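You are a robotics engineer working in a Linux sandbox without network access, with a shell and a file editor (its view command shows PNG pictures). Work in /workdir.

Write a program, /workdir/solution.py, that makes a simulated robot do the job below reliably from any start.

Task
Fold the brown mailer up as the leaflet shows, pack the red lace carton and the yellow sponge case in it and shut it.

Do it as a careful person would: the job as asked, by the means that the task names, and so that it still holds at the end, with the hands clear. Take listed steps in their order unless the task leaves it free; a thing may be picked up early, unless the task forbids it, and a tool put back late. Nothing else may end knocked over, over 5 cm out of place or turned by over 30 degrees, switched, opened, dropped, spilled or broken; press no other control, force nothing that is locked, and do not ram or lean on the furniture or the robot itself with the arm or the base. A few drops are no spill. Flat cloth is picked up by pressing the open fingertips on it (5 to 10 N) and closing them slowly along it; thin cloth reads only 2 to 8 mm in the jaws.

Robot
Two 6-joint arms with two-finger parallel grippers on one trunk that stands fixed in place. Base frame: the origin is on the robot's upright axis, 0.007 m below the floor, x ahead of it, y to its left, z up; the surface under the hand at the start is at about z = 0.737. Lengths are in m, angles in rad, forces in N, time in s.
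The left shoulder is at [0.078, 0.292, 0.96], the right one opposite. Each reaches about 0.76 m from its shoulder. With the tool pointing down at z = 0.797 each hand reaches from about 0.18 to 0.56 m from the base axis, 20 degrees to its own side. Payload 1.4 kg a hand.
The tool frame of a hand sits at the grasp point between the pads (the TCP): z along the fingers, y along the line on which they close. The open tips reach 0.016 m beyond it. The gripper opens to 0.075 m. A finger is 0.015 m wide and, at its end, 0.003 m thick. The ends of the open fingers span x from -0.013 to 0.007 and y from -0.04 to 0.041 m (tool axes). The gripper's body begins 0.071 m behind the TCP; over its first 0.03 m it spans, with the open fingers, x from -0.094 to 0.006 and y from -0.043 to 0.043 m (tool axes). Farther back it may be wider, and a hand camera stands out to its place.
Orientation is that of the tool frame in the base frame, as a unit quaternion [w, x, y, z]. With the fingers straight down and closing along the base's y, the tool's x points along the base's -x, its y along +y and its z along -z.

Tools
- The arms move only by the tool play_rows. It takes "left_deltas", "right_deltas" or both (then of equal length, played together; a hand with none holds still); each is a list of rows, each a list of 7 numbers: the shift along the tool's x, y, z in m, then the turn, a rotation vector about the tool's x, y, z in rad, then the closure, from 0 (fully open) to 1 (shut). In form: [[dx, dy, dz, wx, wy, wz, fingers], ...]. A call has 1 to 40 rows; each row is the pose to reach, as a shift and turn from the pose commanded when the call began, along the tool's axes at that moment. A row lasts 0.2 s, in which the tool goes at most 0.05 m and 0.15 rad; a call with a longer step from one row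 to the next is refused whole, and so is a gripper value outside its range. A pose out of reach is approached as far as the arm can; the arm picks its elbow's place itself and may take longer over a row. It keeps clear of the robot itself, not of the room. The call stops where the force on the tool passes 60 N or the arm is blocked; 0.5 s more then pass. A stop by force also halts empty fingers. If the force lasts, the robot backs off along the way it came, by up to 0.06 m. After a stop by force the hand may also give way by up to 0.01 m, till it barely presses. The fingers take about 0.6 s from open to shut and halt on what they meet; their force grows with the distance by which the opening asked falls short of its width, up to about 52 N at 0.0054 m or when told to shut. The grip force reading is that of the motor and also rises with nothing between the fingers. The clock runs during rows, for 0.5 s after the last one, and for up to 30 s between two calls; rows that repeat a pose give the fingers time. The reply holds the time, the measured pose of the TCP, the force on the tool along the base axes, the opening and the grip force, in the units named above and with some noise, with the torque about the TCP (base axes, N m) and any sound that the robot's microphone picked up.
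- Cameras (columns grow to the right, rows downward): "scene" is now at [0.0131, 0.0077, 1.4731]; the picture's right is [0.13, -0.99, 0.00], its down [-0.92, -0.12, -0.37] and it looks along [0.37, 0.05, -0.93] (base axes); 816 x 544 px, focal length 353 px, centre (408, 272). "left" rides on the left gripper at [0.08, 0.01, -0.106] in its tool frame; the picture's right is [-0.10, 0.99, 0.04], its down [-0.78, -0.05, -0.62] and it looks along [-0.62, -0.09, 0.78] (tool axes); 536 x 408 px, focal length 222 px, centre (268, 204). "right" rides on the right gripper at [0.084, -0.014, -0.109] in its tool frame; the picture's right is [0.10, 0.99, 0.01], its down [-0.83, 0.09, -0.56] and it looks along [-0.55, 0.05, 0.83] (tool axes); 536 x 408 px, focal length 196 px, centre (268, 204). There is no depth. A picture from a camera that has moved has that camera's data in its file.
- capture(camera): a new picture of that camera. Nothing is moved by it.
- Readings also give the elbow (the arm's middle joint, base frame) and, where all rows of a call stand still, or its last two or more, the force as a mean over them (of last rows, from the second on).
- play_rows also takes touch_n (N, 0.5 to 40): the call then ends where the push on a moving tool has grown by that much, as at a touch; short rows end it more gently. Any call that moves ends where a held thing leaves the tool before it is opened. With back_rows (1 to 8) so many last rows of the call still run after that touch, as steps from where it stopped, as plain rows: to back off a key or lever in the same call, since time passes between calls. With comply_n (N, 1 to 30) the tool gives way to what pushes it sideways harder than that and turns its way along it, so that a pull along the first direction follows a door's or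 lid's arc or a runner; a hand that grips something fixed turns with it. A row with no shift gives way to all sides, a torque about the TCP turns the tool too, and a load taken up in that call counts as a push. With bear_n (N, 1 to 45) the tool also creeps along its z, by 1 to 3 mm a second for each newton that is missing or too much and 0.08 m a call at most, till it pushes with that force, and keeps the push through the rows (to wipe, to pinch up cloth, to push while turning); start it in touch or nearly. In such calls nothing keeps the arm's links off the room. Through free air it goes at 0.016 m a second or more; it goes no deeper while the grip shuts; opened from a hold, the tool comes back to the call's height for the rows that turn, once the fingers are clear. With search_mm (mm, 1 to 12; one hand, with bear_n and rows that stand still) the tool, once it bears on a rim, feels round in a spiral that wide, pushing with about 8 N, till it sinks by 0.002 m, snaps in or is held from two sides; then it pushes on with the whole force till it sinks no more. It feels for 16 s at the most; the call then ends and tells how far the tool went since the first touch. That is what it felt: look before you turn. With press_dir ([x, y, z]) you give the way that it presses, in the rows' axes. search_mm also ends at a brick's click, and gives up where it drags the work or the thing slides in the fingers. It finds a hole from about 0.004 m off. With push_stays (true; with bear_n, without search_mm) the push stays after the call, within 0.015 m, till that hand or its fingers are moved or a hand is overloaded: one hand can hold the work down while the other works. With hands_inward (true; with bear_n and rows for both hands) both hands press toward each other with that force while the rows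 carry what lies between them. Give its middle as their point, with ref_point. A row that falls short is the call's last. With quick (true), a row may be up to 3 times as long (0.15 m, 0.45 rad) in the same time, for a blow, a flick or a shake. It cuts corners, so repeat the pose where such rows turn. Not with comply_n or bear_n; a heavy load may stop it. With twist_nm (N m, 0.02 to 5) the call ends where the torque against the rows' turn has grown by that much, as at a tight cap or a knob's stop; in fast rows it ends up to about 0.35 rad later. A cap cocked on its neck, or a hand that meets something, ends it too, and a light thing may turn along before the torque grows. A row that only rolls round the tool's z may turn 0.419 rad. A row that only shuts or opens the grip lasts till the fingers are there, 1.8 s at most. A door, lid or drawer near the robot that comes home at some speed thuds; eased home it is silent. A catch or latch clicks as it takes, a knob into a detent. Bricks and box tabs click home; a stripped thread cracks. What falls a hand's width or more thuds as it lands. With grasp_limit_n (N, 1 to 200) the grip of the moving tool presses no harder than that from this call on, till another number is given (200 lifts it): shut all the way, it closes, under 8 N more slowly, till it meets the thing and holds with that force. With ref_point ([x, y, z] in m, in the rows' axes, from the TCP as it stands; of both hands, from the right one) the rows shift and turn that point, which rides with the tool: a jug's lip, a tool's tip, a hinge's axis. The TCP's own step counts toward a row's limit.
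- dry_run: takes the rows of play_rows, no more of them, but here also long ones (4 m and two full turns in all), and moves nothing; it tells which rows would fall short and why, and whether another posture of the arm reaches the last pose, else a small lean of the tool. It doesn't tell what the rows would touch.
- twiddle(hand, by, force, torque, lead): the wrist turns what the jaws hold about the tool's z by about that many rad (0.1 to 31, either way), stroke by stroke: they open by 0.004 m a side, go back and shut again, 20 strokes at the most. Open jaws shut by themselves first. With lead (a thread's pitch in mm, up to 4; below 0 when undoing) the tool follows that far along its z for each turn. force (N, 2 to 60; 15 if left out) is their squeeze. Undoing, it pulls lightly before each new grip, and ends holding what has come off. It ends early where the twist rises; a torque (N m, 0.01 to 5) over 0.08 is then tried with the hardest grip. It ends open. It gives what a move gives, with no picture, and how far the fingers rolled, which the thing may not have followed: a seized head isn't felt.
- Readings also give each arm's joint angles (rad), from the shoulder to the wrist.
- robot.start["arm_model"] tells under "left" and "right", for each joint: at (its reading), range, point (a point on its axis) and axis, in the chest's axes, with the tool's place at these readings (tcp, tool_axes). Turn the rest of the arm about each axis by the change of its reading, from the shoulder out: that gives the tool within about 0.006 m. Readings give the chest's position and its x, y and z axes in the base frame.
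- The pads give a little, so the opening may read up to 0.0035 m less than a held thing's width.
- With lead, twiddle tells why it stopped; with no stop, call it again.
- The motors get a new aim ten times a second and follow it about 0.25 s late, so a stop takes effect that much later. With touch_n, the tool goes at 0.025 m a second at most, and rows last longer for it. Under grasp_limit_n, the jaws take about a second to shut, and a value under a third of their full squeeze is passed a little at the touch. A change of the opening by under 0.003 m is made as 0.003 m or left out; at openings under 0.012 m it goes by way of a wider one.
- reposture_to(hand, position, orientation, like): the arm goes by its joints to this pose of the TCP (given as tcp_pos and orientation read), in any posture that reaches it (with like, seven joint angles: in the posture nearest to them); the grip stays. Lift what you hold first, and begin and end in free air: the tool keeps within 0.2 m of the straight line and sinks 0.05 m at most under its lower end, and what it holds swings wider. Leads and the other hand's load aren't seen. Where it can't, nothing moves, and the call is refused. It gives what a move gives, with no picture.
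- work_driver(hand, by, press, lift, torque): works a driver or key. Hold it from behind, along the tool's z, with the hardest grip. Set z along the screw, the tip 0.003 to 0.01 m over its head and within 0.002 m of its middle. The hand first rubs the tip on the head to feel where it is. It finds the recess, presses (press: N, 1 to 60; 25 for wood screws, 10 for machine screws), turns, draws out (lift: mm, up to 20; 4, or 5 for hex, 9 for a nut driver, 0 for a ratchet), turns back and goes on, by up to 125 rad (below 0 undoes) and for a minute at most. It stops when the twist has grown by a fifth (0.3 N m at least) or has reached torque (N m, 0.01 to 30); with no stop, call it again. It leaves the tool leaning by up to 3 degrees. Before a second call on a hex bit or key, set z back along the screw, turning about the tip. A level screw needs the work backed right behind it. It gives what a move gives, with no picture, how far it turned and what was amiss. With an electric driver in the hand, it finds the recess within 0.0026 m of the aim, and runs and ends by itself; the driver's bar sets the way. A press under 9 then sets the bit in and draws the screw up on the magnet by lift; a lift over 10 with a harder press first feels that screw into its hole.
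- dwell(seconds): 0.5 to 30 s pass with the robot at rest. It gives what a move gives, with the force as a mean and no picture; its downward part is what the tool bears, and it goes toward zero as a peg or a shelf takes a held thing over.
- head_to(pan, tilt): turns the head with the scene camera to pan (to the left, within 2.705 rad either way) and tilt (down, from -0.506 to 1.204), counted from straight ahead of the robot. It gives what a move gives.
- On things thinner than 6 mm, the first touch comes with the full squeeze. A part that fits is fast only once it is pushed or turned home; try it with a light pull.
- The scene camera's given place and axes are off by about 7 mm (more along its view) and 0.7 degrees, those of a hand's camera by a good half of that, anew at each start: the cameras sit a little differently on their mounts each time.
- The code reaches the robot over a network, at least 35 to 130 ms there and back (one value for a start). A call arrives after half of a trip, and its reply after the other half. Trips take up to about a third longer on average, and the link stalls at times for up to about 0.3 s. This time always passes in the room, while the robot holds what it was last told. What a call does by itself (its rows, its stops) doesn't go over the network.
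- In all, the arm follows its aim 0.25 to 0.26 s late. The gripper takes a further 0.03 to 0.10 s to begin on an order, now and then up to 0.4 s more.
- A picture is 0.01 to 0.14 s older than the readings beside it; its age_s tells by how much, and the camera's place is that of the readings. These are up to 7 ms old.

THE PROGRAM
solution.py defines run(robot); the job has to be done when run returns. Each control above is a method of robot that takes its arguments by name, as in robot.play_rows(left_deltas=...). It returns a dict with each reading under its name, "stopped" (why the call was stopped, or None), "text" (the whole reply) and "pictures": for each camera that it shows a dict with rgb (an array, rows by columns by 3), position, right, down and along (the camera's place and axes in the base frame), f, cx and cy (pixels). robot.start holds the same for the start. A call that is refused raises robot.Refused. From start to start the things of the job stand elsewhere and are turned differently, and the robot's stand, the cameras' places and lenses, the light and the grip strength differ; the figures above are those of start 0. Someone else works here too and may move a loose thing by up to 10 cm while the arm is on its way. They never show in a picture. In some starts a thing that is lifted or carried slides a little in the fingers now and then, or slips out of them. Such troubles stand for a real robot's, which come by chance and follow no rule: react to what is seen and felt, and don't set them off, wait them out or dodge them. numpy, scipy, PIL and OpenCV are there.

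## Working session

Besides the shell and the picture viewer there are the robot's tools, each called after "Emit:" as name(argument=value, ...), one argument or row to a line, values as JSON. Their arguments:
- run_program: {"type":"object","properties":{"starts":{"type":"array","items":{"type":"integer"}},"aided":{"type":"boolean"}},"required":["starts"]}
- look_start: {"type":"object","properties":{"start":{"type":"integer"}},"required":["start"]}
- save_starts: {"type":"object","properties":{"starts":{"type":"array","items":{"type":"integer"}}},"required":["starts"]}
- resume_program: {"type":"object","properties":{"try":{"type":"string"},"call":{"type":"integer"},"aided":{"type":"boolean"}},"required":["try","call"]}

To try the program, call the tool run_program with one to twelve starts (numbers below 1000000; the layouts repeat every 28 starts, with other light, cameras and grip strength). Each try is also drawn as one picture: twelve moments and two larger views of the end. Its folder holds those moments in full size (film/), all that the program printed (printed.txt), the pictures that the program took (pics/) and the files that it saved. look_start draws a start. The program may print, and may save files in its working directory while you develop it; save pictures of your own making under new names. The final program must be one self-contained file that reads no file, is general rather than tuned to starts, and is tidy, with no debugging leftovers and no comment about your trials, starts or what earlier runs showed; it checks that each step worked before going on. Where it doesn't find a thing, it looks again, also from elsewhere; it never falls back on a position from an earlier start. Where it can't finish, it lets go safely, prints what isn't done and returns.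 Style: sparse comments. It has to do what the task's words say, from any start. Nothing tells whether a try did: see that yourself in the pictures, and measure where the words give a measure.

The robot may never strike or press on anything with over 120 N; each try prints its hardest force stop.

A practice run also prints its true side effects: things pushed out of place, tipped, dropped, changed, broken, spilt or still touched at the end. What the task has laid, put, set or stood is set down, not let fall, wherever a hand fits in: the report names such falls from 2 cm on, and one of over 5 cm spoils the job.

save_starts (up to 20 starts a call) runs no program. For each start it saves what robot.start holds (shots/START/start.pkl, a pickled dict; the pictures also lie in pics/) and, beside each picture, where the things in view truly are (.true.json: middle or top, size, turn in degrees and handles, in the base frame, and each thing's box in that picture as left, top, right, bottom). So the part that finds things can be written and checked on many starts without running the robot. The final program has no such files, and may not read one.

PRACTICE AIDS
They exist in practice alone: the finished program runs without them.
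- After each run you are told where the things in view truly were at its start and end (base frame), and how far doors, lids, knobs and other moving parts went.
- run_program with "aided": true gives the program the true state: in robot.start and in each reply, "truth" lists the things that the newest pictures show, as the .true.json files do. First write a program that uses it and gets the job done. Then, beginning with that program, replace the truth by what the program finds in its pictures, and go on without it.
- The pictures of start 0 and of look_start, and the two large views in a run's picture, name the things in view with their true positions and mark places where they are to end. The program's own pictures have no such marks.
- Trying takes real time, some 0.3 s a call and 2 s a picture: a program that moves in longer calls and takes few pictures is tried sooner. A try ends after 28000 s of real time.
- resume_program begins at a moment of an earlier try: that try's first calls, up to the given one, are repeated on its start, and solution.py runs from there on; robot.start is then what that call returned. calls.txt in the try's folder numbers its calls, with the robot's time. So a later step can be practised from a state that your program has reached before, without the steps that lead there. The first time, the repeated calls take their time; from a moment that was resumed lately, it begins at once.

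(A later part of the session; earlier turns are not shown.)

```bash
cd /workdir; for r in 116_start155 117_start20 118_start0 119_start155 120_start152 121_start20 122_start155 123_start155 126_start285 127_start155 128_start20 129_start285 130_start285 131_start155 132_start285 133_start285 134_start152; do echo "=== $r"; awk '/^def run\(robot\): dev_run\(robot,RES,body\)/{f=1;next} f' runs/$r/solution.py | cut -c1-260 | head -14; grep '^>' runs/$r/log.txt | cut -c1-330 | tail -7; done
```

```text
=== 116_start155
RES=('105_start155',181); N=1
def strategy(cl,i):
    j=DEV['j']; S=DEV['S']; T0=S['T']; rng=np.random.default_rng(0)
    for a,o,n,k,jit in ((56,45.5,1,{},0),(56,45.5,1,{},2.5),(56,45.1,1,{},2.5),(75,44.3,3,{},2.5),(48.3,45.2,0,{},0),(53,44.5,3,dict(grasp_limit_n=3),2),(56,43,1,dict(grasp_limit_n=200),2),(56,41,1,{},0),(56,39,1,{},0),(56,0,1,{},0)):
        out=[]
        for r in range(12 if o>42 else 2):
            S['T']=nudged(T0,np.r_[T0[:3,1]*rng.uniform(-jit,jit),0,0,np.radians(rng.uniform(-jit,jit))])
            cl(a,**k); out.append(cl(o,n,**k).replace('s','')); j.arms.heard=''
        print('>',a,o,k,jit,*out)
    return cl(60)
> 53 44.5 {'grasp_limit_n': 3} 2 45.8/6/2.3 45.8/6/2.1 45.8/6/2.0 45.6/6/1.7 45.8/7/2.2 45.8/7/2.0 45.8/6/1.9 45.8/6/1.9 45.8/6/2.1 45.6/6/2.0 46.1/2/1.8 45.8/6/1.9
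> 56 43 {'grasp_limit_n': 200} 2 45.4/19/1.2 45.1/18/1.8 45.1/19/1.0 45.1/18/1.1 45.1/18/1.1 45.1/18/1.2 45.1/18/1.2 45.1/21/1.2 45.1/19/0.9 45.4/23/1.3 45.1/18/1.4 45.1/18/1.4
> 56 41 {} 0 45.3/31/1.7 45.1/30/1.8
> 56 39 {} 0 45.0/48/1.4 45.0/48/1.7
> 56 0 {} 0 45.0/50/1.6 45.0/49/1.5
> 0 w [59.8 59.8 59.8] F [0. 0. 0.] t [1.6 1.6 1.6]
> 1 59.8/0/1.6s
=== 117_start20
RES=('078_start20',179); N=1
def strategy(cl,i):
    j=DEV['j']; S=DEV['S']; T0=S['T']; rng=np.random.default_rng(0)
    for a,o,n,k,yaw in ((58,46.3,3,dict(grasp_limit_n=6),4),(56,45.5,3,dict(grasp_limit_n=6),4),(56,45.5,3,dict(grasp_limit_n=6),0),(56,45.5,1,dict(grasp_limit_n=200),0)):
        out=[]
        for r in range(14):
            S['T']=nudged(T0,np.r_[T0[:3,1]*rng.uniform(-2,2),0,0,np.radians(rng.uniform(-1,1)+yaw*(-1)**r)])
            cl(a+6,**k); cl(a,**k); out.append(cl(o,n,**k).rsplit('/',1)[0]+'C'*('crack' in j.arms.heard)); j.arms.heard=''
        print('>',a,o,k,yaw,*out)
    return cl(60)
> 58 46.3 {'grasp_limit_n': 6} 4 46.3/2 46.3/6 45.9/6 46.1/7 46.1/4 46.6/8 47.2/0 46.6/9 47.7/0 45.7/10 46.8/0 47.9/0 45.2/8 46.3/4
> 56 45.5 {'grasp_limit_n': 6} 4 45.7/2 47.0/10 44.6/9 47.0/8 45.7/3 47.0/7 45.5/1 47.0/9 44.6/8 47.2/9 45.5/2 47.5/6 45.7/1 47.2/6
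> 56 45.5 {'grasp_limit_n': 6} 0 44.8/8 45.2/10 45.5/3 45.7/2 46.1/0 46.1/1 44.8/9 44.6/10 45.7/1 46.1/0 45.5/3 45.7/2 46.1/1 46.4/0
> 56 45.5 {'grasp_limit_n': 200} 0 45.7/2 45.7/1 45.9/1 44.6/9 45.7/1 45.9/1 46.1/0 44.6/10 45.7/1 45.9/1 46.1/0 44.6/10 45.7/1 45.9/1
> 0 w [59.9 59.9 59.9] F [0. 0. 0.] t [1.2 1.2 1.2]
> 1 59.9/0/1.2s
=== 118_start0
RES=('065_start0',165); N=1
def strategy(cl,i):
    j=DEV['j']; S=DEV['S']; T0=S['T']; rng=np.random.default_rng(0)
    for a,o,n,k,yaw in ((58,46.3,3,dict(grasp_limit_n=6),4),(56,45.5,3,dict(grasp_limit_n=6),4),(56,45.5,3,dict(grasp_limit_n=6),0),(56,45.5,1,dict(grasp_limit_n=200),0)):
        out=[]
        for r in range(14):
            S['T']=nudged(T0,np.r_[T0[:3,1]*rng.uniform(-2,2),0,0,np.radians(rng.uniform(-1,1)+yaw*(-1)**r)])
            cl(a+6,**k); cl(a,**k); out.append(cl(o,n,**k).rsplit('/',1)[0]+'C'*('crack' in j.arms.heard)); j.arms.heard=''
        print('>',a,o,k,yaw,*out)
    return cl(60)
> 58 46.3 {'grasp_limit_n': 6} 4 47.1/0 45.1/3 45.8/2 45.1/2 47.5/0 47.5/0 45.1/3 47.3/0 44.9/3 47.3/0 44.9/4 45.3/1 47.3/0 45.8/2
> 56 45.5 {'grasp_limit_n': 6} 4 46.0/1 46.9/0 46.2/0 45.5/1 44.0/4 46.4/0 46.4/0 45.8/0 46.4/0 45.5/0 45.1/1 45.5/0 44.9/1 45.3/0
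> 56 45.5 {'grasp_limit_n': 6} 0 45.3/0 45.5/1 45.1/1 46.2/0 45.1/0 44.9/3 44.9/0 46.2/0 45.1/2 45.1/1 45.1/0 45.1/0 46.9/0 44.9/2
> 56 45.5 {'grasp_limit_n': 200} 0 45.8/0 45.8/0 45.8/0 45.8/0 45.8/0 45.8/0 45.8/0 45.8/0 45.8/0 45.8/0 45.8/0 45.8/0 45.8/0 45.8/0
> 0 w [59.8 59.8 59.8] F [0. 0. 0.] t [1.2 1.2 1.2]
> 1 59.8/0/1.2s
=== 119_start155
RES=('105_start155',181); N=1
def strategy(cl,i):
    j=DEV['j']; S=DEV['S']; T0=S['T']; rng=np.random.default_rng(0)
    for a,o,n,k,yaw in ((58,46.3,3,dict(grasp_limit_n=6),4),(56,45.5,3,dict(grasp_limit_n=6),4),(56,45.5,3,dict(grasp_limit_n=6),0),(56,45.5,1,dict(grasp_limit_n=200),0)):
        out=[]
        for r in range(14):
            S['T']=nudged(T0,np.r_[T0[:3,1]*rng.uniform(-2,2),0,0,np.radians(rng.uniform(-1,1)+yaw*(-1)**r)])
            cl(a+6,**k); cl(a,**k); out.append(cl(o,n,**k).rsplit('/',1)[0]+'C'*('crack' in j.arms.heard)); j.arms.heard=''
        print('>',a,o,k,yaw,*out)
    return cl(60)
> 58 46.3 {'grasp_limit_n': 6} 4 47.0/5 47.4/0 46.9/8 46.9/0 48.0/5 48.0/0 47.8/0 47.8/0 47.7/7 46.6/0 47.4/7 47.4/0 48.2/4 47.0/0
> 56 45.5 {'grasp_limit_n': 6} 4 48.2/7 44.6/44 47.5/8 45.0/46 47.8/8 45.9/2 47.8/5 46.6/6 50.6/5 50.6/3 51.5/5 47.4/7 50.9/4 46.7/8
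> 56 45.5 {'grasp_limit_n': 6} 0 48.3/5 46.6/6 46.6/5 46.2/8 46.2/6 46.4/6 45.0/46 46.2/6 45.1/46 46.1/3 45.0/46 45.4/11 45.9/2 45.4/12
> 56 45.5 {'grasp_limit_n': 200} 0 45.9/2 46.1/1 46.1/0 45.8/4 46.1/1 46.1/1 45.4/12 45.9/2 44.8/46 45.4/12 45.9/3 44.5/43 45.9/2 44.6/44
> 0 w [59.5 59.5 59.5] F [0. 0. 0.] t [1.1 1.1 1.1]
> 1 59.5/0/1.1s
=== 120_start152
RES=('105_start152',200); N=150
def strategy(cl,i):
    cl(56,grasp_limit_n=6)
    return cl(45.5 - 0.4*(i%3==2),3)
> 0 w [44.9 45.1 46.9] F [ 0.  9. 10.] t [1.8 1.9 2.4]
> 18 45.1/10/2.3s 45.1/10/1.8s 45.1/10/1.8s 45.6/0/2.4sCRACK
=== 121_start20
RES=('078_start20',179); N=120
def strategy(cl,i):
    cl(56,grasp_limit_n=2)
    return cl(0,3)
> 0 w [41.8 45.  45. ] F [6. 6. 6.] t [2.5 2.6 3.1]
> 5 45.0/6/2.6s 45.0/6/2.6s 42.7/6/3.1s 41.8/6/2.5sCRACK
=== 122_start155
RES=('105_start155',181); N=1
def strategy(cl,i):
    j=DEV['j']; S=DEV['S']; T0=S['T']
    print('> slant',np.degrees(np.arccos(-T0[2,2])), T0[2,0])
    for dz,sl,roll in ((0,0,0),(4,0,0),(-3,0,0),(-5,15,0),(-6,30,0),(0,30,0),(0,-15,0),(0,0,4),(0,0,-4),(0,0,0)):
        S['T']=pose((0,0,dz))@T0@pose(R=rot(np.radians([roll,sl*np.sign(T0[2,0])*-1,0])))
        out=['%.0f'%np.degrees(np.arccos(-S['T'][2,2]))]
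        cl(66)
        for o,lim,n in ((45.5,200,6),(0,4,4)):
          for r in range(n):
            cl(56,grasp_limit_n=lim); j.arms.slipped=False; out.append(cl(o,3).rsplit('/',1)[0]+'C'*('crack' in j.arms.heard)+'L'*j.arms.slipped); j.arms.heard=''
          out.append('|')
        cl(66)
        print('>',dz,sl,roll,*out)
> 0 30 0 0 46.1/1 46.1/1 45.4/11 45.9/3 44.5/42 45.9/2 | 45.6/6 45.8/5 45.8/6 45.6/6 |
> 0 -15 0 45 45.9/2 44.5/44 45.9/2 45.4/12 45.9/2 44.5/44 | 45.8/6 45.8/5 45.8/6 45.8/6 |
> 0 0 4 30 45.4/48L 46.2/4 46.2/4 46.2/5 46.2/5 46.1/6 | 46.1/6 46.1/6 46.1/6 46.1/6 |
> 0 0 -4 30 45.1/47L 46.2/5 46.2/6 46.2/5 46.2/5 46.2/5 | 46.1/6 46.1/6 46.1/7 46.1/7 |
> 0 0 0 30 45.8/3 46.1/0 45.4/12 45.9/2 45.4/12 45.9/3 | 45.8/6 45.8/5 45.8/6 45.8/6 |
> 0 w [59.8 59.8 59.8] F [0. 0. 0.] t [0.9 0.9 0.9]
> 1 59.8/0/0.9s
=== 123_start155
RES=('105_start155',181); N=1
def strategy(cl,i):
    j=DEV['j']; S=DEV['S']; T0=S['T']; rng=np.random.default_rng(0)
    for a,o,jit in ((48.7,45.5,0),(48.7,45.5,1),(48.3,45.1,1),(49.5,45.5,1),(56,45.5,1)):
        out=[]
        for r in range(24):
            S['T']=nudged(T0,np.r_[T0[:3,1]*rng.uniform(-jit,jit),0,0,np.radians(rng.uniform(-jit,jit))])
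            cl(60); cl(a); j.arms.slipped=False; out.append(cl(o,1).rsplit('/',1)[0][1:]+'C'*('crack' in j.arms.heard)+'L'*j.arms.slipped); j.arms.heard=''
        print('>',a,o,jit,*out)
    return cl(60)
> 48.7 45.5 0 4.5/44 6.1/3 6.1/5 6.1/4 6.1/5 4.8/46L 6.4/6 6.7/7 6.4/10 7.0/8 6.6/6 5.4/47L 6.2/4 6.1/4 6.1/5 5.0/46L 5.0/46L 5.0/45L 5.0/46L 5.0/46L 6.6/9 6.9/7 6.6/13 6.6/11
> 48.7 45.5 1 6.6/5 6.1/2 5.3/12 5.9/3 4.8/46L 6.6/10 6.7/13 6.7/13 6.9/13 7.0/13 6.7/9 6.9/13 6.9/12 6.6/7 6.7/12 6.6/10 6.6/10 6.6/11 6.6/10 6.6/11 5.1/47L 6.4/5 6.6/5 5.1/47L
> 48.3 45.1 1 6.1/6 6.6/8 6.2/12 6.6/13 6.7/10 6.6/10 6.4/9 6.2/13 6.4/14 6.7/13 6.7/14 6.9/13 6.7/19 7.0/19 7.0/19 7.0/19 7.0/18 7.0/20 7.0/19 7.2/20 6.9/16 6.7/17 7.2/14 6.6/16
> 49.5 45.5 1 7.4/12 7.2/10 7.2/10 6.9/8 6.9/13 6.9/13 6.6/10 5.4/48L 6.9/7 6.9/13 6.6/7 6.7/13 6.7/12 7.4/14 7.0/14 7.0/16 7.4/14 7.7/14 7.2/14 7.2/13 7.0/14 7.4/14 7.4/14 7.4/14
> 56 45.5 1 7.2/9 7.0/14 7.2/14 7.0/9 6.6/10 6.2/10 7.0/8 7.0/9 7.2/18 7.4/16 7.4/14 7.0/13 7.4/13 7.7/19 7.5/18 7.4/18 7.7/19 7.7/22 7.8/19 7.7/18 8.0/22 8.0/22 8.5/30 8.8/27
> 0 w [59.8 59.8 59.8] F [0. 0. 0.] t [1.2 1.2 1.2]
> 1 59.8/0/1.2s
=== 126_start285
=== 127_start155
RES=('105_start155',181); N=1
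def strategy(cl,i):
    j=DEV['j']; S=DEV['S']; T0=S['T']; h='left'
    def rd(t):
        r=j.arms.reply; s='%.1f/%.0f'%(j.arms.width(h)-40,r[h+'_gripper_force'])+'C'*('crack' in j.arms.heard)+'L'*j.arms.slipped+'w'*(r['time_s']-t>3.2); j.arms.heard=''; j.arms.slipped=False; return s
    def trial(name,f,n=10,a=56):
        out=[]
        for r in range(n):
            cl(a); j.arms.slipped=False; t=j.arms.reply['time_s']; f(); out.append(rd(t))
        print('>',name,*out)
    for o in (45.5,45.9,45.7,45.3,45.1,44.9,44.6,44.3): trial(o,lambda:cl(o,1))
    trial('n0',lambda:cl(45.5,0))
    trial('moving',lambda:cl(45.5,0,1.5))
    trial('ramp',lambda:j.carry(h,[(T0,0,o) for o in (52.5,49,45.5)],settle=1))
> moving 5.9/2 5.4/12 5.9/3 5.4/11 5.9/2 5.4/11 6.1/3 5.0/45 4.6/45L 5.0/46L
> ramp 5.1/46L 6.6/8 6.7/8 6.2/9 6.9/8 6.4/9 6.7/7 6.6/12 6.4/5 6.7/7
> fine 6.6/10w 6.9/11w 7.0/9w 6.9/10w 6.7/9w 6.9/10w 6.9/7w 6.9/9w 6.7/13w 6.9/12w
> from70 6.7/13 6.7/12 6.7/12 6.9/12 6.9/12 6.9/12 6.9/12 7.0/12 6.9/11 6.9/12
> 45.5 6.9/12 6.9/13 7.0/13 7.0/13 7.0/13 7.0/14 7.2/10 7.0/14 7.0/13 7.0/14
> 0 w [60.2 60.2 60.2] F [0. 0. 0.] t [1.2 1.2 1.2]
> 1 60.2/0/1.2s
=== 128_start20
RES=('078_start20',179); N=90
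def strategy(cl,i):
    cl(56)
    return cl(44.0,1)
> 0 w [44.1 44.1 44.1] F [0. 0. 0.] t [2.3 2.3 2.3]
> 1 44.1/0/2.3sCRACK
=== 129_start285
RES=('126_start285',184); N=90
def strategy(cl,i):
    cl(56)
    return cl(44.0,1)
> 0 w [43.7 43.7 43.7] F [0. 0. 0.] t [2.4 2.4 2.4]
> 1 43.7/0/2.4sCRACK
=== 130_start285
RES=('126_start285',184); N=60
def strategy(cl,i):
    cl(56,grasp_limit_n=2)
    return cl(0,3)
> 0 w [42.6 43.3 46. ] F [2. 5. 7.] t [2.4 2.7 3. ]
> 30 w [42.4 42.6 43.3] F [2. 6. 7.] t [2.6 2.8 3. ]
> 60 42.6/7/2.9s 42.6/6/3.0s 42.9/2/2.7s 42.4/6/2.6s
=== 131_start155
RES=('105_start155',181); N=1
def strategy(cl,i):
    j=DEV['j']; S=DEV['S']; T0=S['T']; u=np.cross(T0[:3,1],(0,0,1))
    for d in (0,8,-8,20,-20,40,-40):
        cl(70); S['T']=pose(u*d)@T0; cl(70); out=[]
        for o in (43,40,0,0):
            cl(56); j.arms.slipped=False; out.append(cl(o,6)+'L'*j.arms.slipped); j.arms.heard=''
        print('>',d,*out)
    print('>',[t for t in j.arms.reply.get('truth',[]) if 'carton' in t['name']])
    return cl(70)
> 20 45.1/19/2.4s 44.5/42/2.1s 44.5/48/2.6s 44.5/48/2.6s
> -20 45.1/19/2.0s 44.6/38/2.1s 44.5/48/2.5s 44.5/49/2.6s
> 40 45.0/14/2.1s 44.5/39/2.1s 44.5/48/2.6s 44.5/49/2.6s
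> -40 45.1/18/2.4s 44.8/43/2.2s 45.4/51/2.8s 45.4/50/2.5s
> [{'name': 'red lace carton', 'centre': [0.369, 0.286, 0.748], 'size': [0.11, 0.046, 0.018], 'yaw': 97.0, 'tilt': 0, 'foot_top_z': [0.739, 0.757]}]
> 0 w [69.6 69.6 69.6] F [0. 0. 0.] t [1.4 1.4 1.4]
> 1 69.6/0/1.4s
=== 132_start285
RES=('126_start285',184); N=1
def strategy(cl,i):
    j=DEV['j']; S=DEV['S']; T0=S['T']
    for a in (46.3,46.8,47.5,48.5,50,52):
        out=[]
        for r in range(12):
            cl(56,grasp_limit_n=2); p=cl(a,1).split('/')[0]; j.arms.slipped=False
            out.append(p+'>'+cl(0,3).rsplit('/',1)[0]+'C'*('crack' in j.arms.heard)+'L'*j.arms.slipped); j.arms.heard=''
        print('>',a,*out)
    return cl(60)
> 46.8 47.1>43.1/6 46.2>43.5/3 46.7>42.9/6 46.9>42.9/7 46.9>42.8/6 46.9>42.8/6 46.7>42.8/6 46.7>42.6/6 46.5>42.6/6 46.5>42.6/6 45.4>42.9/2 46.9>42.6/7
> 47.5 47.5>42.6/6 45.4>42.9/2 46.9>42.6/6 47.7>42.6/5 46.7>42.6/6 47.5>42.6/6 46.5>42.9/3 47.1>42.6/6 47.7>42.6/5 46.5>42.9/2 46.9>42.6/7 47.5>42.6/5
> 48.5 46.5>42.6/6 47.5>42.6/6 46.5>42.6/6 46.5>42.8/4 48.6>42.9/1 46.9>42.4/6 46.4>42.4/6 47.3>42.6/6 46.5>42.4/6 47.3>42.6/5 47.5>42.6/6 47.5>42.6/5
> 50 50.5>42.6/5 49.6>42.4/6 49.4>42.4/6 50.3>42.4/6 50.3>42.6/5 50.7>42.6/5 50.5>42.6/6 50.5>42.6/5 50.5>42.6/6 49.6>42.4/6 50.3>42.4/5 50.3>42.6/5
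> 52 50.5>42.6/5 50.5>42.6/6 50.5>42.6/6 52.4>42.8/2 52.8>42.4/6 50.3>42.4/6 50.3>42.4/6 50.3>42.4/6 50.3>42.4/6 52.4>42.4/6 52.4>42.4/6 50.3>42.4/5
> 0 w [60.4 60.4 60.4] F [0. 0. 0.] t [1.6 1.6 1.6]
> 1 60.4/0/1.6s
=== 133_start285
RES=('126_start285',184); N=1
def strategy(cl,i):
    j=DEV['j']; S=DEV['S']; T0=S['T']; rng=np.random.default_rng(0)
    for o in (46.1,45.9,45.7,45.5):
        v=[]
        for r in range(70):
            S['T']=nudged(T0,np.r_[T0[:3,1]*rng.uniform(-1.5,1.5),0,0,np.radians(rng.uniform(-1,1))])
            cl(56); cl(o,1); v.append((j.arms.width('left'),j.arms.reply['left_gripper_force']))
            if 'crack' in j.arms.heard: break
        v=np.array(v)
        print('>',o,len(v),'F',np.histogram(v[:,1],[0,1,1.8,5,8,20,99])[0],'w',np.percentile(v[:,0],[0,25,50,75,100]),j.arms.heard)
        if 'crack' in j.arms.heard: break
    return cl(60)
> 46.1 70 F [69  1  0  0  0  0] w [46.  46.4 46.4 46.4 46.4] 
> 45.9 70 F [66  2  2  0  0  0] w [45.8 46.2 46.4 46.4 46.4] 
> 45.7 5 F [2 2 1 0 0 0] w [45.6 45.8 46.  46.  46.2] heard: crack
> 0 w [59.7 59.7 59.7] F [0. 0. 0.] t [1.2 1.2 1.2]
> 1 59.7/0/1.2sCRACK
=== 134_start152
RES=('105_start152',200); N=1
def strategy(cl,i):
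    j=DEV['j']; S=DEV['S']; T0=S['T']; rng=np.random.default_rng(0)
    for o in (46.1,45.9,45.7,45.5):
        v=[]
        for r in range(70):
            S['T']=nudged(T0,np.r_[T0[:3,1]*rng.uniform(-1.5,1.5),0,0,np.radians(rng.uniform(-1,1))])
            cl(56); cl(o,1); v.append((j.arms.width('left'),j.arms.reply['left_gripper_force']))
            if 'crack' in j.arms.heard: break
        v=np.array(v)
        print('>',o,len(v),'F',np.histogram(v[:,1],[0,1,1.8,5,8,20,99])[0],'w',np.percentile(v[:,0],[0,25,50,75,100]),j.arms.heard)
        if 'crack' in j.arms.heard: break
    return cl(60)
> 46.1 70 F [69  1  0  0  0  0] w [46.1 46.4 46.4 46.4 46.6] 
> 45.9 70 F [67  1  1  0  1  0] w [45.1 46.2 46.2 46.2 46.2] 
> 45.7 50 F [37  0  1  0 12  0] w [45.1 45.8 46.1 46.1 46.2] heard: crack
> 0 w [59.8 59.8 59.8] F [0. 0. 0.] t [1.3 1.3 1.3]
> 1 59.8/0/1.3sCRACK
```

```bash
cd /workdir; for r in 146_start311 147_start20 148_start285; do echo "=== $r"; awk '/^def run\(robot\): dev_run\(robot,RES,body\)/{f=1;next} f' runs/$r/solution.py | cut -c1-260 | head -14; grep '^>' runs/$r/log.txt | cut -c1-400 | tail -12; done; ls runs | grep -E '^(10[5-9]|11[0-5])_' | tr '\n' ' '; grep -l CRACK runs/*/log.txt; grep -c crack runs/*/log.txt | grep -v ':0'
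```

```text
=== 146_start311
RES=('145_start311',180); N=1

def strategy(cl,i):
    print('>',cl(42.5),cl(42.5,5),cl(42.5,1,15),cl(42.5,10,15),cl(42.5,1,0),cl(56))
    return cl(60)

> 43.8/13/2.0s 43.8/13/1.8s 43.8/13/1.0s 43.8/13/2.8s 43.8/13/1.0s 55.8/0/1.2s
> 0 w [59.8 59.8 59.8] F [0. 0. 0.] t [1.2 1.2 1.2]
> 1 59.8/0/1.2s
=== 147_start20
RES=('128_start20',180); N=1

def strategy(cl,i):
    o=[]
    for k in range(25):
        o.append(cl(42.5)); cl(56)
        if 'CRACK' in o[-1]: break
    print('>',*o)
    return cl(60)

> 42.8/0/2.6sCRACK
> 0 w [59.8 59.8 59.8] F [0. 0. 0.] t [1.2 1.2 1.2]
> 1 59.8/0/1.2sCRACK
=== 148_start285
RES=('129_start285',185); N=1

def strategy(cl,i):
    o=[]
    for k in range(25):
        o.append(cl(42.5)); cl(56)
        if 'CRACK' in o[-1]: break
    print('>',*o)
    return cl(60)

> 42.2/1/3.0sCRACK
> 0 w [60. 60. 60.] F [0. 0. 0.] t [1. 1. 1.]
> 1 60.0/0/1.0sCRACK
105_start148 105_start149 105_start150 105_start151 105_start152 105_start153 105_start154 105_start155 105_start156 105_start157 106_start152 107_start152 108_start152 109_start0 110_start0 111_start20 112_start20 113_start20 114_start0 115_start0 runs/080_start20/log.txt
runs/106_start152/log.txt
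runs/107_start152/log.txt
runs/108_start152/log.txt
runs/111_start20/log.txt
runs/112_start20/log.txt
runs/113_start20/log.txt
runs/114_start0/log.txt
runs/115_start0/log.txt
runs/120_start152/log.txt
runs/121_start20/log.txt
runs/128_start20/log.txt
runs/129_start285/log.txt
runs/133_start285/log.txt
runs/134_start152/log.txt
runs/147_start20/log.txt
runs/148_start285/log.txt
runs/049_start13/log.txt:1
runs/065_start0/log.txt:1
runs/066_start0/log.txt:1
runs/067_start0/log.txt:2
runs/072_start10/log.txt:1
runs/078_start20/log.txt:1
runs/078_start25/log.txt:1
runs/078_start26/log.txt:1
runs/079_start20/log.txt:1
runs/080_start20/log.txt:1
runs/105_start152/log.txt:1
runs/106_start152/log.txt:1
runs/107_start152/log.txt:1
runs/108_start152/log.txt:1
runs/111_start20/log.txt:1
runs/112_start20/log.txt:1
runs/113_start20/log.txt:1
runs/114_start0/log.txt:1
runs/115_start0/log.txt:1
runs/120_start152/log.txt:1
runs/121_start20/log.txt:1
runs/128_start20/log.txt:1
runs/129_start285/log.txt:1
runs/133_start285/log.txt:2
runs/134_start152/log.txt:2
runs/145_start311/log.txt:1
runs/147_start20/log.txt:1
runs/148_start285/log.txt:1
```

```bash
cd /workdir; cat dev/grips3.py; echo ----; cat dev/grips4.py; echo ---; cat dev/gl.py; for r in 116_start155 127_start155 122_start155; do echo == $r; grep '^>' runs/$r/log.txt | cut -c1-260 | head -10; done
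```

```text
import sys,glob,re,pickle
for d in sorted(glob.glob('/workdir/runs/0[678]*_start*')):
    if not 64<int(d.split('/')[-1][:3])<84: continue
    try: log=pickle.load(open(d+'/log.pkl','rb')); first=int(re.search(r'#(\d+)',open(d+'/log.txt').read())[1])
    except: continue
    P=[e for e in log if e[0]=='play' and e[1]>=first]; s=''
    for a,e in zip(P,P[1:]):
        h='left'; r=e[2]
        if a[4][h]>50 and e[4][h]<47 and 0.035<r[h+'_width']<0.05: s+=' %.0f>%.1f:%.1f/%.0f%s'%(a[4][h],e[4][h],1000*r[h+'_width'],r[h+'_gripper_force'],'!'*('crack' in r['text'])+'L'*('left the' in r['text']))
    if s: print(d.split('/')[-1].replace('_start','_'),s[:60],end=';')
----
import sys,glob,re,pickle
sys.path.insert(0,'/workdir')
import numpy as np
from solution import *
import builtins; print=builtins.print
rows=[]
for d in sorted(glob.glob('/workdir/runs/*_start*')):
    k=int(d.split('/')[-1][:3])
    if not (64<k<90 or k in (99,105)): continue
    try: log=pickle.load(open(d+'/log.pkl','rb')); t=open(d+'/log.txt').read(); first=int(re.search(r'#(\d+)',t)[1])
    except: continue
    w=World(log[0][3]); h='left'
    for e in log:
        if e[0]!='play' or e[1]<first or len(e[5])!=len(w.x): continue
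        r=e[2]; c=[x for x in r.get('truth',[]) if 'lace carton' in x['name']]
        if not c or not 0.035<r[h+'_width']<0.047: continue
        w.x=e[5]; T=w.true_tcp(h,tcp_reading(r,h))@TIP; p=apply(inv(w.box),T[:3,3])
        if abs(p[0])<60 and p[2]>40:
            off=apply(inv(w.box),1000*np.array(c[0]['centre']))-p
            rows.append((off[2],'%s %.1f/%.0f z%.0f y%.0f t%s%s'%(d.split('/')[-1].replace('_start','_'),1000*r[h+'_width'],r[h+'_gripper_force'],off[2],off[1],c[0].get('tilt'),'!'*('crack' in t)))); break
print('; '.join(r[1] for r in sorted(rows)))
---
import sys,pickle,re
sys.path.insert(0,'/workdir')
import numpy as np
from solution import *
import builtins; print=builtins.print
d,h,item,a,b=sys.argv[1:6]
log=pickle.load(open('/workdir/runs/%s/log.pkl'%d,'rb')); w=World(log[0][3])
for e in log:
    if e[0]!='play' or not int(a)<=e[1]<=int(b): continue
    r=e[2]; c=[x for x in r.get('truth',[]) if item in x['name']]
    w.x=e[5]; T=w.true_tcp(h,tcp_reading(r,h))@TIP
    s='#%d op%.1f w%.1f g%.1f z%.1f'%(e[1],e[4][h],1000*r[h+'_width'],r[h+'_gripper_force'],T[2,3]-w.box[2,3])
    if c: s+=' off%s tilt%s %s'%(apply(inv(T),1000*np.array(c[0]['centre'])).round(0),c[0].get('tilt'),c[0]['size'] if e[1]<int(a)+3 else '')
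    print(s,*re.findall('heard:.*',r['text']),str(r['stopped'] or '')[:50])
== 116_start155
> 56 45.5 {} 0 44.6/44/1.5 44.8/45/2.1 44.8/45/2.0 45.0/46/1.0 45.0/46/0.9 45.0/46/1.3 45.0/46/2.1 45.0/46/2.1 45.0/46/2.1 45.0/47/2.1 45.0/46/2.1 45.1/46/2.3
> 56 45.5 {} 2.5 46.6/7/1.2 46.6/12/1.1 46.6/14/1.8 46.7/13/1.2 46.9/13/1.4 46.4/6/1.8 47.2/14/1.2 47.0/14/1.2 47.2/15/1.2 47.0/14/1.2 47.5/17/1.3 47.2/17/1.2
> 56 45.1 {} 2.5 46.9/14/1.4 45.9/5/1.2 45.8/4/1.1 45.8/6/1.2 46.2/8/1.2 46.4/14/1.4 46.6/14/1.4 46.7/17/1.1 46.9/14/1.2 47.2/19/1.2 46.7/17/1.3 48.2/24/1.1
> 75 44.3 {} 2.5 47.8/29/2.0 47.2/23/1.8 47.8/28/1.9 46.4/18/1.9 46.6/18/1.8 46.7/21/1.8 46.4/19/1.9 46.7/22/1.8 46.2/15/1.8 46.1/17/1.9 46.1/13/1.9 46.1/17/1.8
> 48.3 45.2 {} 0 46.1/5/0.8 46.1/5/1.2 46.1/4/1.3 46.1/5/0.8 46.1/5/0.7 46.1/5/1.2 46.1/6/1.3 46.1/6/1.3 46.1/5/0.8 46.1/5/1.2 46.1/5/1.3 46.1/5/1.3
> 53 44.5 {'grasp_limit_n': 3} 2 45.8/6/2.3 45.8/6/2.1 45.8/6/2.0 45.6/6/1.7 45.8/7/2.2 45.8/7/2.0 45.8/6/1.9 45.8/6/1.9 45.8/6/2.1 45.6/6/2.0 46.1/2/1.8 45.8/6/1.9
> 56 43 {'grasp_limit_n': 200} 2 45.4/19/1.2 45.1/18/1.8 45.1/19/1.0 45.1/18/1.1 45.1/18/1.1 45.1/18/1.2 45.1/18/1.2 45.1/21/1.2 45.1/19/0.9 45.4/23/1.3 45.1/18/1.4 45.1/18/1.4
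> 56 41 {} 0 45.3/31/1.7 45.1/30/1.8
> 56 39 {} 0 45.0/48/1.4 45.0/48/1.7
> 56 0 {} 0 45.0/50/1.6 45.0/49/1.5
== 127_start155
> 45.5 4.6/44 5.1/45L 6.1/4 6.1/5 6.1/5 6.1/5 6.1/5 5.0/47L 5.1/46L 6.6/7
> 45.9 6.7/6 6.7/6 6.7/4 6.7/5 6.7/5 6.7/5 6.7/6 6.7/5 6.7/5 6.6/5
> 45.7 6.6/5 6.6/5 6.6/5 6.6/5 6.6/4 6.2/3 6.2/5 5.9/4 4.8/45L 5.4/12
> 45.3 4.8/46L 5.9/5 5.9/5 5.9/5 5.9/5 5.9/5 5.9/6 5.9/6 5.9/5 5.8/5
> 45.1 5.8/5 5.8/6 5.8/5 5.8/5 5.8/5 5.8/6 5.8/5 5.8/5 5.8/5 5.8/5
> 44.9 5.8/4 5.8/5 5.8/5 5.8/6 5.8/6 5.8/5 5.8/5 5.8/5 5.8/6 5.8/5
> 44.6 5.8/7 5.8/6 5.8/7 5.8/6 5.8/7 5.8/7 5.8/6 5.8/6 5.8/7 5.8/6
> 44.3 5.4/10 5.3/13 5.4/11 5.4/10 5.3/13 5.4/10 5.4/11 5.1/19 5.6/7 5.4/10
> n0 5.9/2 5.4/11 5.9/3 5.4/12 5.9/3 5.4/12 5.9/3 5.4/12 5.9/2 5.4/12
> moving 5.9/2 5.4/12 5.9/3 5.4/11 5.9/2 5.4/11 6.1/3 5.0/45 4.6/45L 5.0/46L
== 122_start155
> slant 30.00010932909363 -0.5000016525073039
> 0 0 0 30 44.6/44 44.8/46L 44.8/45 44.8/46 45.0/45L 45.0/46L | 46.1/7 46.1/7 46.1/6 46.1/6 |
> 4 0 0 30 45.1/10 45.9/3 45.1/11 45.9/3 45.1/10 45.9/3 | 45.4/8 45.4/6 45.6/6 45.4/6 |
> -3 0 0 30 46.1/3 45.4/11 45.9/3 44.5/45 45.9/2 44.5/44 | 45.8/5 45.8/6 45.8/6 45.8/6 |
> -5 15 0 15 46.1/2 45.4/12 45.9/2 44.5/45 45.9/2 44.5/44 | 45.8/6 45.8/6 45.8/6 45.8/7 |
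> -6 30 0 0 46.1/1 45.4/12 45.9/2 44.6/44 45.9/2 45.4/13 | 45.8/6 45.8/5 45.8/6 45.8/6 |
> 0 30 0 0 46.1/1 46.1/1 45.4/11 45.9/3 44.5/42 45.9/2 | 45.6/6 45.8/5 45.8/6 45.6/6 |
> 0 -15 0 45 45.9/2 44.5/44 45.9/2 45.4/12 45.9/2 44.5/44 | 45.8/6 45.8/5 45.8/6 45.8/6 |
> 0 0 4 30 45.4/48L 46.2/4 46.2/4 46.2/5 46.2/5 46.1/6 | 46.1/6 46.1/6 46.1/6 46.1/6 |
> 0 0 -4 30 45.1/47L 46.2/5 46.2/6 46.2/5 46.2/5 46.2/5 | 46.1/6 46.1/6 46.1/7 46.1/7 |
```

```bash
cd /workdir; for r in 080_start20 106_start152 107_start152 108_start152 109_start0 110_start0 111_start20 112_start20 113_start20 114_start0 115_start0; do echo "=== $r"; awk '/^def dev_sync/{f=1} f' runs/$r/solution.py | sed -n '6,$p' | grep -v "^def run\|^def body\|t=j.arms.reply\|r=j.arms.reply\|except Failed\|try: j.carry\|return '%.1f\|v=np.array\|print('>',k\|for k in range(0,len\|print('>',len\|out=\[\]\|h='left'" | cut -c1-200 | tail -8; grep -v '^#\|^  seen' runs/$r/log.txt | cut -c1-300 | tail -6; done
```

```text
=== 080_start20
    cl(75)
    for a in (49,52,60):
        print('> air',a,*[(cl(a),cl(o))[1] for o in (45.8,45.6,45.4,45.2,45.0,44.8,44.6)])
    cl(75); up[0]=0; cl(75)
    for a in (52,60):
        print('> on',a,*[(cl(a),cl(o))[1] for o in (45.8,45.6,45.6,45.4,45.4,45.2,45.2)])
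    for n in (1,2,3,4):
        print('> lim',n,*[(cl(52),cl(o,6,grasp_limit_n=n))[1] for o in (44.3,43,0)])
> on 52 45.8:46.1/g0 45.6:46.1/g0 45.6:46.1/g0 45.4:45.5/g2 45.4:45.7/g2 45.2:45.4/g4 45.2:45.7/g2
> on 60 45.8:45.7/g1 45.6:46.1/g1 45.6:46.1/g0 45.4:45.5/g2 45.4:45.7/g2 45.2:45.4/g3 45.2:45.5/g0CRACK
> lim 1 44.3:44.6/g0 43.0:42.7/g0 0.0:40.0/g2
> lim 2 44.3:43.0/g0 43.0:41.9/g0 0.0:39.2/g6
> lim 3 44.3:45.4/g0 43.0:42.3/g0 0.0:39.1/g6
> lim 4 44.3:45.2/g0 43.0:42.1/g0 0.0:39.4/g3
=== 106_start152
    def cl(o,n=1,**k):
    for i in range(N):
        if i: S['T']=nudged(T0,np.r_[T0[:3,1]*rng.uniform(-2,2),0,0,np.radians(rng.uniform(-1.5,1.5))])
        out.append(strategy(cl,i))
        if 'crack' in j.arms.heard: break
RES=('105_start152',200); N=60
def strategy(cl,i): cl(56); return cl(45.5 if i%2==0 else 45.1)
> 41 46.1/0/5.9s 45.7/3/1.2s 45.9/1/1.0s 45.6/4/1.3s 45.9/2/1.7s 45.6/4/1.3s 45.9/2/1.0s 45.6/4/1.3s 45.7/1/5.9s 45.6/4/1.2s 45.9/2/1.3s 45.6/3/1.3s 45.9/2/1.3s 45.6/4/1.0s 45.9/2/1.3s 45.6/4/1.2s 45.9/2/1.4s 45.7/4/1.0s 46.1/2/5.9s 45.6/4/1.2s 45.9/2/5.9s 45.6/4/1.0s 45.9/1/1.2s 45.6/4/1.3s 45.7/1/
=== 107_start152
    def cl(o,n=1,**k):
    for i in range(N):
        if i: S['T']=nudged(T0,np.r_[T0[:3,1]*rng.uniform(-2,2),0,0,np.radians(rng.uniform(-1.5,1.5))])
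        out.append(strategy(cl,i))
        if 'crack' in j.arms.heard: break
RES=('105_start152',200); N=27
def strategy(cl,i): cl(56); o=[44,43,42,41,40,38,0,0,0][i//3]; return '%d:'%o+cl(o,3)
> 19 44:45.2/7/1.6s 44:45.2/7/1.6s 44:45.2/7/1.6s 43:45.1/9/1.6s 43:44.9/10/1.7s 43:44.9/10/1.8s 42:44.5/19/1.7s 42:44.5/18/1.6s 42:44.4/18/1.6s 41:43.9/22/1.6s 41:44.0/19/1.6s 41:44.0/20/1.6s 40:42.7/24/1.6s 40:42.7/19/1.4s 40:42.7/20/1.7s 38:41.5/26/1.6s 38:41.5/24/1.6s 38:41.5/24/1.7s 0:32.6/45/2
=== 108_start152
        if i: S['T']=nudged(T0,np.r_[T0[:3,1]*rng.uniform(-2,2),0,0,np.radians(rng.uniform(-1.5,1.5))])
        out.append(strategy(cl,i))
        if 'crack' in j.arms.heard: break
RES=('105_start152',200); N=390
def strategy(cl,i):
    if i<150: cl(52); return cl(43.5,3,grasp_limit_n=9)
    if i<270: cl(49,grasp_limit_n=200); return cl(44,3)
    cl(56); return cl(44,3)
> 30 w [44.9 45.1 45.1] F [ 9. 10. 12.] t [1.6 1.7 2.1]
> 60 w [44.9 44.9 45.1] F [ 9. 10. 12.] t [1.6 1.8 2.1]
> 90 w [44.9 45.1 45.1] F [ 9. 10. 12.] t [1.6 1.8 2.1]
> 120 w [44.9 44.9 45.1] F [ 9. 10. 12.] t [1.6 1.8 2.1]
> 150 w [43.7 44.5 45.2] F [0.  3.5 7. ] t [1.8 2.3 2.8]
> 152 44.9/11/2.0s 44.9/10/1.8s 45.2/7/1.8s 43.7/0/2.8sCRACK
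=== 109_start0
    for i in range(N):
        if i: S['T']=nudged(T0,np.r_[T0[:3,1]*rng.uniform(-2,2),0,0,np.radians(rng.uniform(-1.5,1.5))])
        out.append(strategy(cl,i))
        if 'crack' in j.arms.heard: break
RES=('065_start0',165); N=120
def strategy(cl,i):
    if i<60: cl(53); return cl(43.5,3,grasp_limit_n=9)
    cl(75,grasp_limit_n=200); cl(53); return cl(43.5,3,grasp_limit_n=9)
> 0 w [42.7 43.7 44.7] F [0. 1. 4.] t [1.6 1.8 2.5]
> 30 w [42.2 43.6 44.9] F [0. 0. 4.] t [1.6 1.8 2.1]
> 60 w [42.9 44.  44.9] F [0. 0. 2.] t [1.6 1.7 2.2]
> 90 w [43.1 44.  44.7] F [0. 0. 2.] t [1.6 1.8 2.1]
> 120 44.0/0/1.6s 43.1/2/1.9s 43.1/1/1.8s 44.0/0/1.8s
=== 110_start0
def strategy(cl,i):
    def probe(tag):
        print('>',tag,*['%.0f:'%o+(cl(51,grasp_limit_n=200),cl(o,1))[1][:-5] for o in (45,44)])
    probe('fresh')
    for lim in (1,2,3,4,6,7.5,9):
        print('> lim',lim,*[(cl(51),cl(43.5,4,grasp_limit_n=lim))[1][:-5] for k in range(8)])
        probe('after')
    return cl(60)
> lim 7.5 44.9/0 45.1/0 44.0/0 44.0/0 45.1/0 44.0/0 44.0/0 45.1/0
> after 45:45.1/0 44:44.0/0
> lim 9 44.0/0 44.0/0 45.1/0 45.1/0 45.1/0 45.3/0 42.9/1 42.9/2
> after 45:44.9/0 44:43.8/0
> 0 w [59.8 59.8 59.8] F [0. 0. 0.] t [1.3 1.3 1.3]
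> 1 59.8/0/1.3s
=== 111_start20
    def cl(o,n=1,**k):
    for i in range(N):
        if i: S['T']=nudged(T0,np.r_[T0[:3,1]*rng.uniform(-2,2),0,0,np.radians(rng.uniform(-1.5,1.5))])
        out.append(strategy(cl,i))
        if 'crack' in j.arms.heard: break
RES=('078_start20',179); N=90
def strategy(cl,i): cl(53,1,grasp_limit_n=3); return cl(44.5,4)
> 0 w [44.5 44.6 45. ] F [0. 6. 9.] t [1.8 2.2 3. ]
> 3 45.0/6/1.8s 44.6/9/2.2s 44.5/0/3.0sCRACK
=== 112_start20
        if 'crack' in j.arms.heard: break
RES=('078_start20',179); N=121
def strategy(cl,i):
    j=DEV['j']
    if i==0:
        for dz in (3,0,-3,-6,-9,-12):
            cl(55,1,dz); print('> dz',dz,j.tip('left')[2,3].round(1),j.arms.force('left')[2],*[(cl(48.3,0,dz),cl(45.2,0,dz))[1] for k in range(4)])
    cl(55,0,-4); cl(48.3,0,-4); return cl(45.2,0,-4)
> dz -3 6.1 0.0 45.5/0/1.3sCRACK 45.5/0/1.3sCRACK 45.5/0/1.3sCRACK 45.5/0/1.3sCRACK
> dz -6 3.3 1.6 45.5/0/1.3sCRACK 45.5/0/1.3sCRACK 45.5/0/1.3sCRACK 45.5/0/1.2sCRACK
> dz -9 1.7 5.3 45.4/0/0.8sCRACK 45.2/0/1.3sCRACK 45.2/0/0.8sCRACK 45.7/2/0.8sCRACK
> dz -12 1.7 8.5 45.7/0/0.8sCRACK 45.5/0/1.3sCRACK 46.3/6/1.3sCRACK 45.5/1/1.0sCRACK
> 0 w [45.5 45.5 45.5] F [0. 0. 0.] t [1.3 1.3 1.3]
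> 1 45.5/0/1.3sCRACK
=== 113_start20
        if i: S['T']=nudged(T0,np.r_[T0[:3,1]*rng.uniform(-2,2),0,0,np.radians(rng.uniform(-1.5,1.5))])
        out.append(strategy(cl,i))
        if 'crack' in j.arms.heard: break
RES=('078_start20',179); N=180
def strategy(cl,i):
    if i<60: cl(52); return cl(43.5,3,grasp_limit_n=9)
    if i<120: cl(56,1,-6,grasp_limit_n=200); return cl(45.2,1,-6)
    cl(56); return cl(43,1)
> 0 w [43.6 44.  44.5] F [ 0.   5.5 11. ] t [2.1 2.3 2.5]
> 2 44.5/11/2.1s 43.6/0/2.5sCRACK
=== 114_start0
    low=j.tip('left')[2,3]-8
    for name,dx,dz in (('deep',0,low),('deep end',48,low),('end',48,0),('shallow',0,low+14),('normal',0,0)):
        for k in range(5):
            cl(56,0,dz); out.append(cl(o,3,dz))
        print('>',name,j.tip('left')[2,3].round(1),o,*out)
        if j.arms.width('left')<o+0.3: o-=2.5
        cl(60,0,dz)
    return cl(60)
> deep end 1.1 41.5 42.0/4/1.6s 40.7/5/3.1sCRACK 41.8/0/6.3sCRACK 41.8/2/1.6sCRACK 41.8/0/1.4sCRACK
> end 7.4 41.5 41.8/0/6.2sCRACK 41.8/0/6.2sCRACK 42.0/0/6.3sCRACK 42.0/0/1.7sCRACK 42.0/0/1.6sCRACK
> shallow 13.9 41.5 39.8/5/1.9sCRACK 41.8/0/1.6sCRACK 41.8/0/1.7sCRACK 41.8/0/1.6sCRACK 41.8/0/1.6sCRACK
> normal 8.3 41.5 41.8/0/1.7sCRACK 41.8/0/1.6sCRACK 41.8/0/1.7sCRACK 41.8/0/1.7sCRACK 41.8/0/1.7sCRACK
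> 0 w [59.8 59.8 59.8] F [0. 0. 0.] t [1. 1. 1.]
> 1 59.8/0/1.0sCRACK
=== 115_start0
def strategy(cl,i):
    j=DEV['j']; S=DEV['S']; T0=S['T']
    for o in (45.5,45,44.5,44,43.5):
        for k in range(3):
            cl(o+4,0,-5); cl(o+4,1,-21); F=j.arms.force('left')[2]; a=cl(o,1,-21)
            j.carry('left',[(T0,-4,o)],6); out.append('F%.0f %s>%s'%(F,a,cl(o,2,-4)))
        print('>',o,*out)
    return cl(60)
> 45 F27 46.6/8/1.1s>44.7/0/1.3sCRACK F27 46.6/7/1.0sCRACK>45.3/0/1.2sCRACK F27 46.9/8/1.4sCRACK>45.3/0/1.2sCRACK
> 44.5 F28 45.8/8/1.1sCRACK>44.2/0/1.2sCRACK F25 45.8/8/1.0sCRACK>44.2/0/1.2sCRACK F27 45.8/8/1.1sCRACK>44.2/0/1.3sCRACK
> 44 F27 45.8/8/1.1sCRACK>44.2/0/1.2sCRACK F27 45.8/8/1.1sCRACK>44.2/0/1.2sCRACK F26 45.8/8/1.3sCRACK>44.2/0/1.3sCRACK
> 43.5 F27 44.7/8/1.0sCRACK>43.1/0/1.2sCRACK F27 44.7/8/1.0sCRACK>43.1/0/1.2sCRACK F26 44.7/8/1.1sCRACK>43.1/0/1.3sCRACK
> 0 w [60.3 60.3 60.3] F [0. 0. 0.] t [1. 1. 1.]
> 1 60.3/0/1.0sCRACK
```

```bash
cd /workdir; python3 dev/grips3.py; echo; for r in 049_start13 065_start0 066_start0 067_start0 072_start10 078_start20 079_start20 105_start152; do echo "== $r"; awk '/def pick/{f=1} f&&/def (set_down|pack|pinch)/{exit} f' runs/$r/solution.py | grep -n "grasp_limit\|opening\|width" | cut -c1-170 | head -5; grep -B1 -A1 crack runs/$r/log.txt | cut -c1-150; done
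```

```text
065_0  75>0.0:38.5/5! 75>0.0:37.0/5 75>0.0:37.0/6 75>0.0:38.3/0 75;065_22  75>0.0:44.9/13;065_23  75>0.0:44.9/12;065_4  75>0.0:45.3/11 75>40.0:39.8/0 75>40.0:40.5/0 75>40.0:39.6/0;065_5  75>0.0:45.5/12 75>40.0:40.5/0;066_0  75>0.0:43.1/4 75>0.0:41.8/4!;067_0  58>0.0:40.7/5 58>0.0:40.7/4 58>0.0:40.7/4 58>0.0:40.7/5;068_0  75>0.0:44.7/4 75>0.0:45.3/2;071_23  75>36.0:36.0/0;072_10  75>0.0:39.8/4! 75>36.0:35.9/0;072_6  75>0.0:45.4/2 75>0.0:44.8/4 75>36.0:35.5/0;073_10  75>44.0:43.7/9L 54>45.0:44.7/1 54>44.5:45.0/0 54>44.0:44.5/;076_1  75>44.3:45.1/7;076_10  75>44.3:45.0/6;076_2  75>44.3:45.3/6;076_3  75>44.3:45.1/8 75>36.0:35.7/0;077_12  75>44.3:45.5/7;077_14  75>44.3:44.9/5 75>36.0:36.0/0;077_15  75>44.3:45.4/7;077_17  75>44.3:45.2/6;077_7  75>44.3:45.2/7;078_18  75>44.3:45.3/8 75>36.0:36.0/0;078_19  75>44.3:45.0/6 75>36.0:36.2/0;078_20  75>44.3:44.3/0!L 75>44.0:44.6/1 75>44.3:43.9/0 75>44.0:43.9;078_25  75>44.3:44.4/0!L 75>44.0:44.0/0 75>43.7:44.0/0 75>43.4:43.6;078_26  75>44.3:44.7/0!L 75>44.0:43.9/0 75>43.7:43.7/0 75>43.4:43.7;078_27  75>44.3:45.2/7 75>44.3:45.4/8 75>36.0:36.4/0;078_9  75>0.0:48.0/0 75>0.0:44.5/0;080_20  52>45.2:45.7/2 60>45.8:45.7/1 60>45.6:46.1/1 60>45.6:46.1/0;081_25  55>45.3:45.1/0 55>45.3:45.1/0 55>45.3:45.1/0 55>45.3:45.1/0;
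== 049_start13
#202 t438 | L [-27,-2,15] e[3,6,4] F[-1,-2,3] w45 BOX[0.413,0.008,0.734] -94.0 1 lid=-7 the left forearm leant on something, up to 21 N
#203 t440 | L [-29,-5,14] e[1,3,3] F[-2,-4,1] w58 BOX[0.413,0.008,0.737] -94.0 3 lid=-3 heard: crack
#204 t442 | L [-29,-4,110] e[1,4,-1] F[0,0,-3] w58 BOX[0.413,0.008,0.733] -94.0 0 lid=-1
== 065_start0
12:        self.carry(hand, [(grasp, 0, 0)], settle=5, grasp_limit_n=9)
13:        if min(abs(self.arms.width(hand) - side) for side in ITEMS[item]) < 7:
#165 t360 | L [-419,-83,9] e[1,1,1] F[2,-4,3] w75 
#166 t364 | L [-420,-84,9] e[1,0,1] F[1,0,0] w38  heard: crack
#167 t366 | L [-420,-83,87] e[1,1,-1] F[0,1,-4] w75 
== 066_start0
12:        self.arms.opening[hand] = 0
13:        self.carry(hand, [(grasp, 0, 0)], settle=10, grasp_limit_n=4)
14:        if min(abs(self.arms.width(hand) - side) for side in ITEMS[item]) < 7:
#179 t382 | L [-248,-2,10] e[0,-1,2] F[-1,0,4] w75 
#180 t387 | L [-248,-2,9] e[0,-2,1] F[0,0,0] w42  heard: crack
#181 t388 | L [-249,-3,23] e[0,-2,0] F[-1,2,-4] w42 
== 067_start0
12:        self.arms.opening[hand] = 0
13:        self.carry(hand, [(grasp, 0, 0)], settle=10, grasp_limit_n=4)
14:        if min(abs(self.arms.width(hand) - side) for side in ITEMS[item]) < 7:
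(3, -5) w 43.1 f 3.9 [] [{'centre': [0.295, 0.432, 0.746], 'size': [0.11, 0.046, 0.018], 'yaw': -166.0, 'tilt': 0}]
#176 t387 | L [-419,-83,4] e[1,0,1] F[0,-1,-1] w42  heard: crack
(4, -5) w 41.8 f 4.6 ['heard: crack'] [{'centre': [0.295, 0.432, 0.746], 'size': [0.11, 0.046, 0.018], 'yaw': -166.0, 'tilt': 0}]
(4, -5) w 40.7 f 5.2 [] [{'centre': [0.295, 0.432, 0.746], 'size': [0.11, 0.046, 0.018], 'yaw': -166.0, 'tilt': 0}]
== 072_start10
13:        self.arms.opening[hand] = 0
14:        self.carry(hand, [(grasp, 0, 0)], settle=10, grasp_limit_n=1.5)
15:        if min(abs(self.arms.width(hand) - side) for side in ITEMS[item]) < 7:
#190 t402 | L [-343,32,5] e[0,-3,-3] F[1,-2,2] w75 
#191 t406 | L [-343,32,5] e[0,-3,-3] F[0,-1,0] w40  heard: crack
#192 t407 | L [-342,32,18] e[1,-3,-5] F[-1,0,-2] w40 
== 078_start20
2:        """Lifts the item and gives the fingers' slant. They close to a set width, since a carton may be soft."""
13:        width = ITEMS[item][0] - 1.7 - 0.3 * misses if self.world.item_width > 36 else ITEMS[item][2] - 2
15:        self.carry(hand, [(grasp, 0, width)], settle=4)
16:        self.carry(hand, [(grasp, 15, width)], 100)
#179 t394 | L [-365,87,8] e[-1,0,0] F[0,-5,3] w75 
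#180 t396 | L [-365,87,8] e[-2,0,0] F[-1,-1,0] w44  heard: crack stopped in row 5 (left hand): the held thing left the tool; the commanded pose is now
#181 t397 | L [-365,88,9] e[-1,1,1] F[0,0,0] w44 | R [318,-188,238] e[0,0,0] F[-2,1,-2] w0 
== 079_start20
2:        """Lifts the item and gives the fingers' slant. They close to a set width, since a carton may be soft."""
13:        width = ITEMS[item][0] - 1.7 - 0.3 * misses if self.world.item_width > 36 else ITEMS[item][2] - 2
15:        self.carry(hand, [(grasp, 0, width)], settle=4)
16:        self.carry(hand, [(grasp, 15, width)], 100)
> op48.1 w47.5 g0.0  | op44.6 w44.5 g11.6 
#191 t409 | L [-364,88,9] e[0,1,1] F[0,0,3] w44  heard: crack stopped in row 3 (left hand): the held thing left the tool; the commanded pose is now th
> op47.8 w47.3 g0.2  | op44.3 w44.3 g0.1 
== 105_start152
13:        width = ITEMS[item][0 if self.world.item_width > 36 else 2]
16:        for opening in width - SQUEEZE[item] - np.arange(0, 3, 0.4):
17:            self.carry(hand, [(grasp, 0, width + 10)], settle=1)
18:            self.carry(hand, [(grasp, 0, opening)], settle=1)
20:                self.carry(hand, [(grasp, 15, opening)], 100)
#201 t458 | L [-344,-64,8] e[0,-1,0] F[0,-1,0] w56 
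#202 t460 | L [-345,-63,8] e[-1,0,0] F[-1,1,1] w46  heard: crack
#203 t462 | L [-345,-63,8] e[-1,0,0] F[0,1,1] w56 
```

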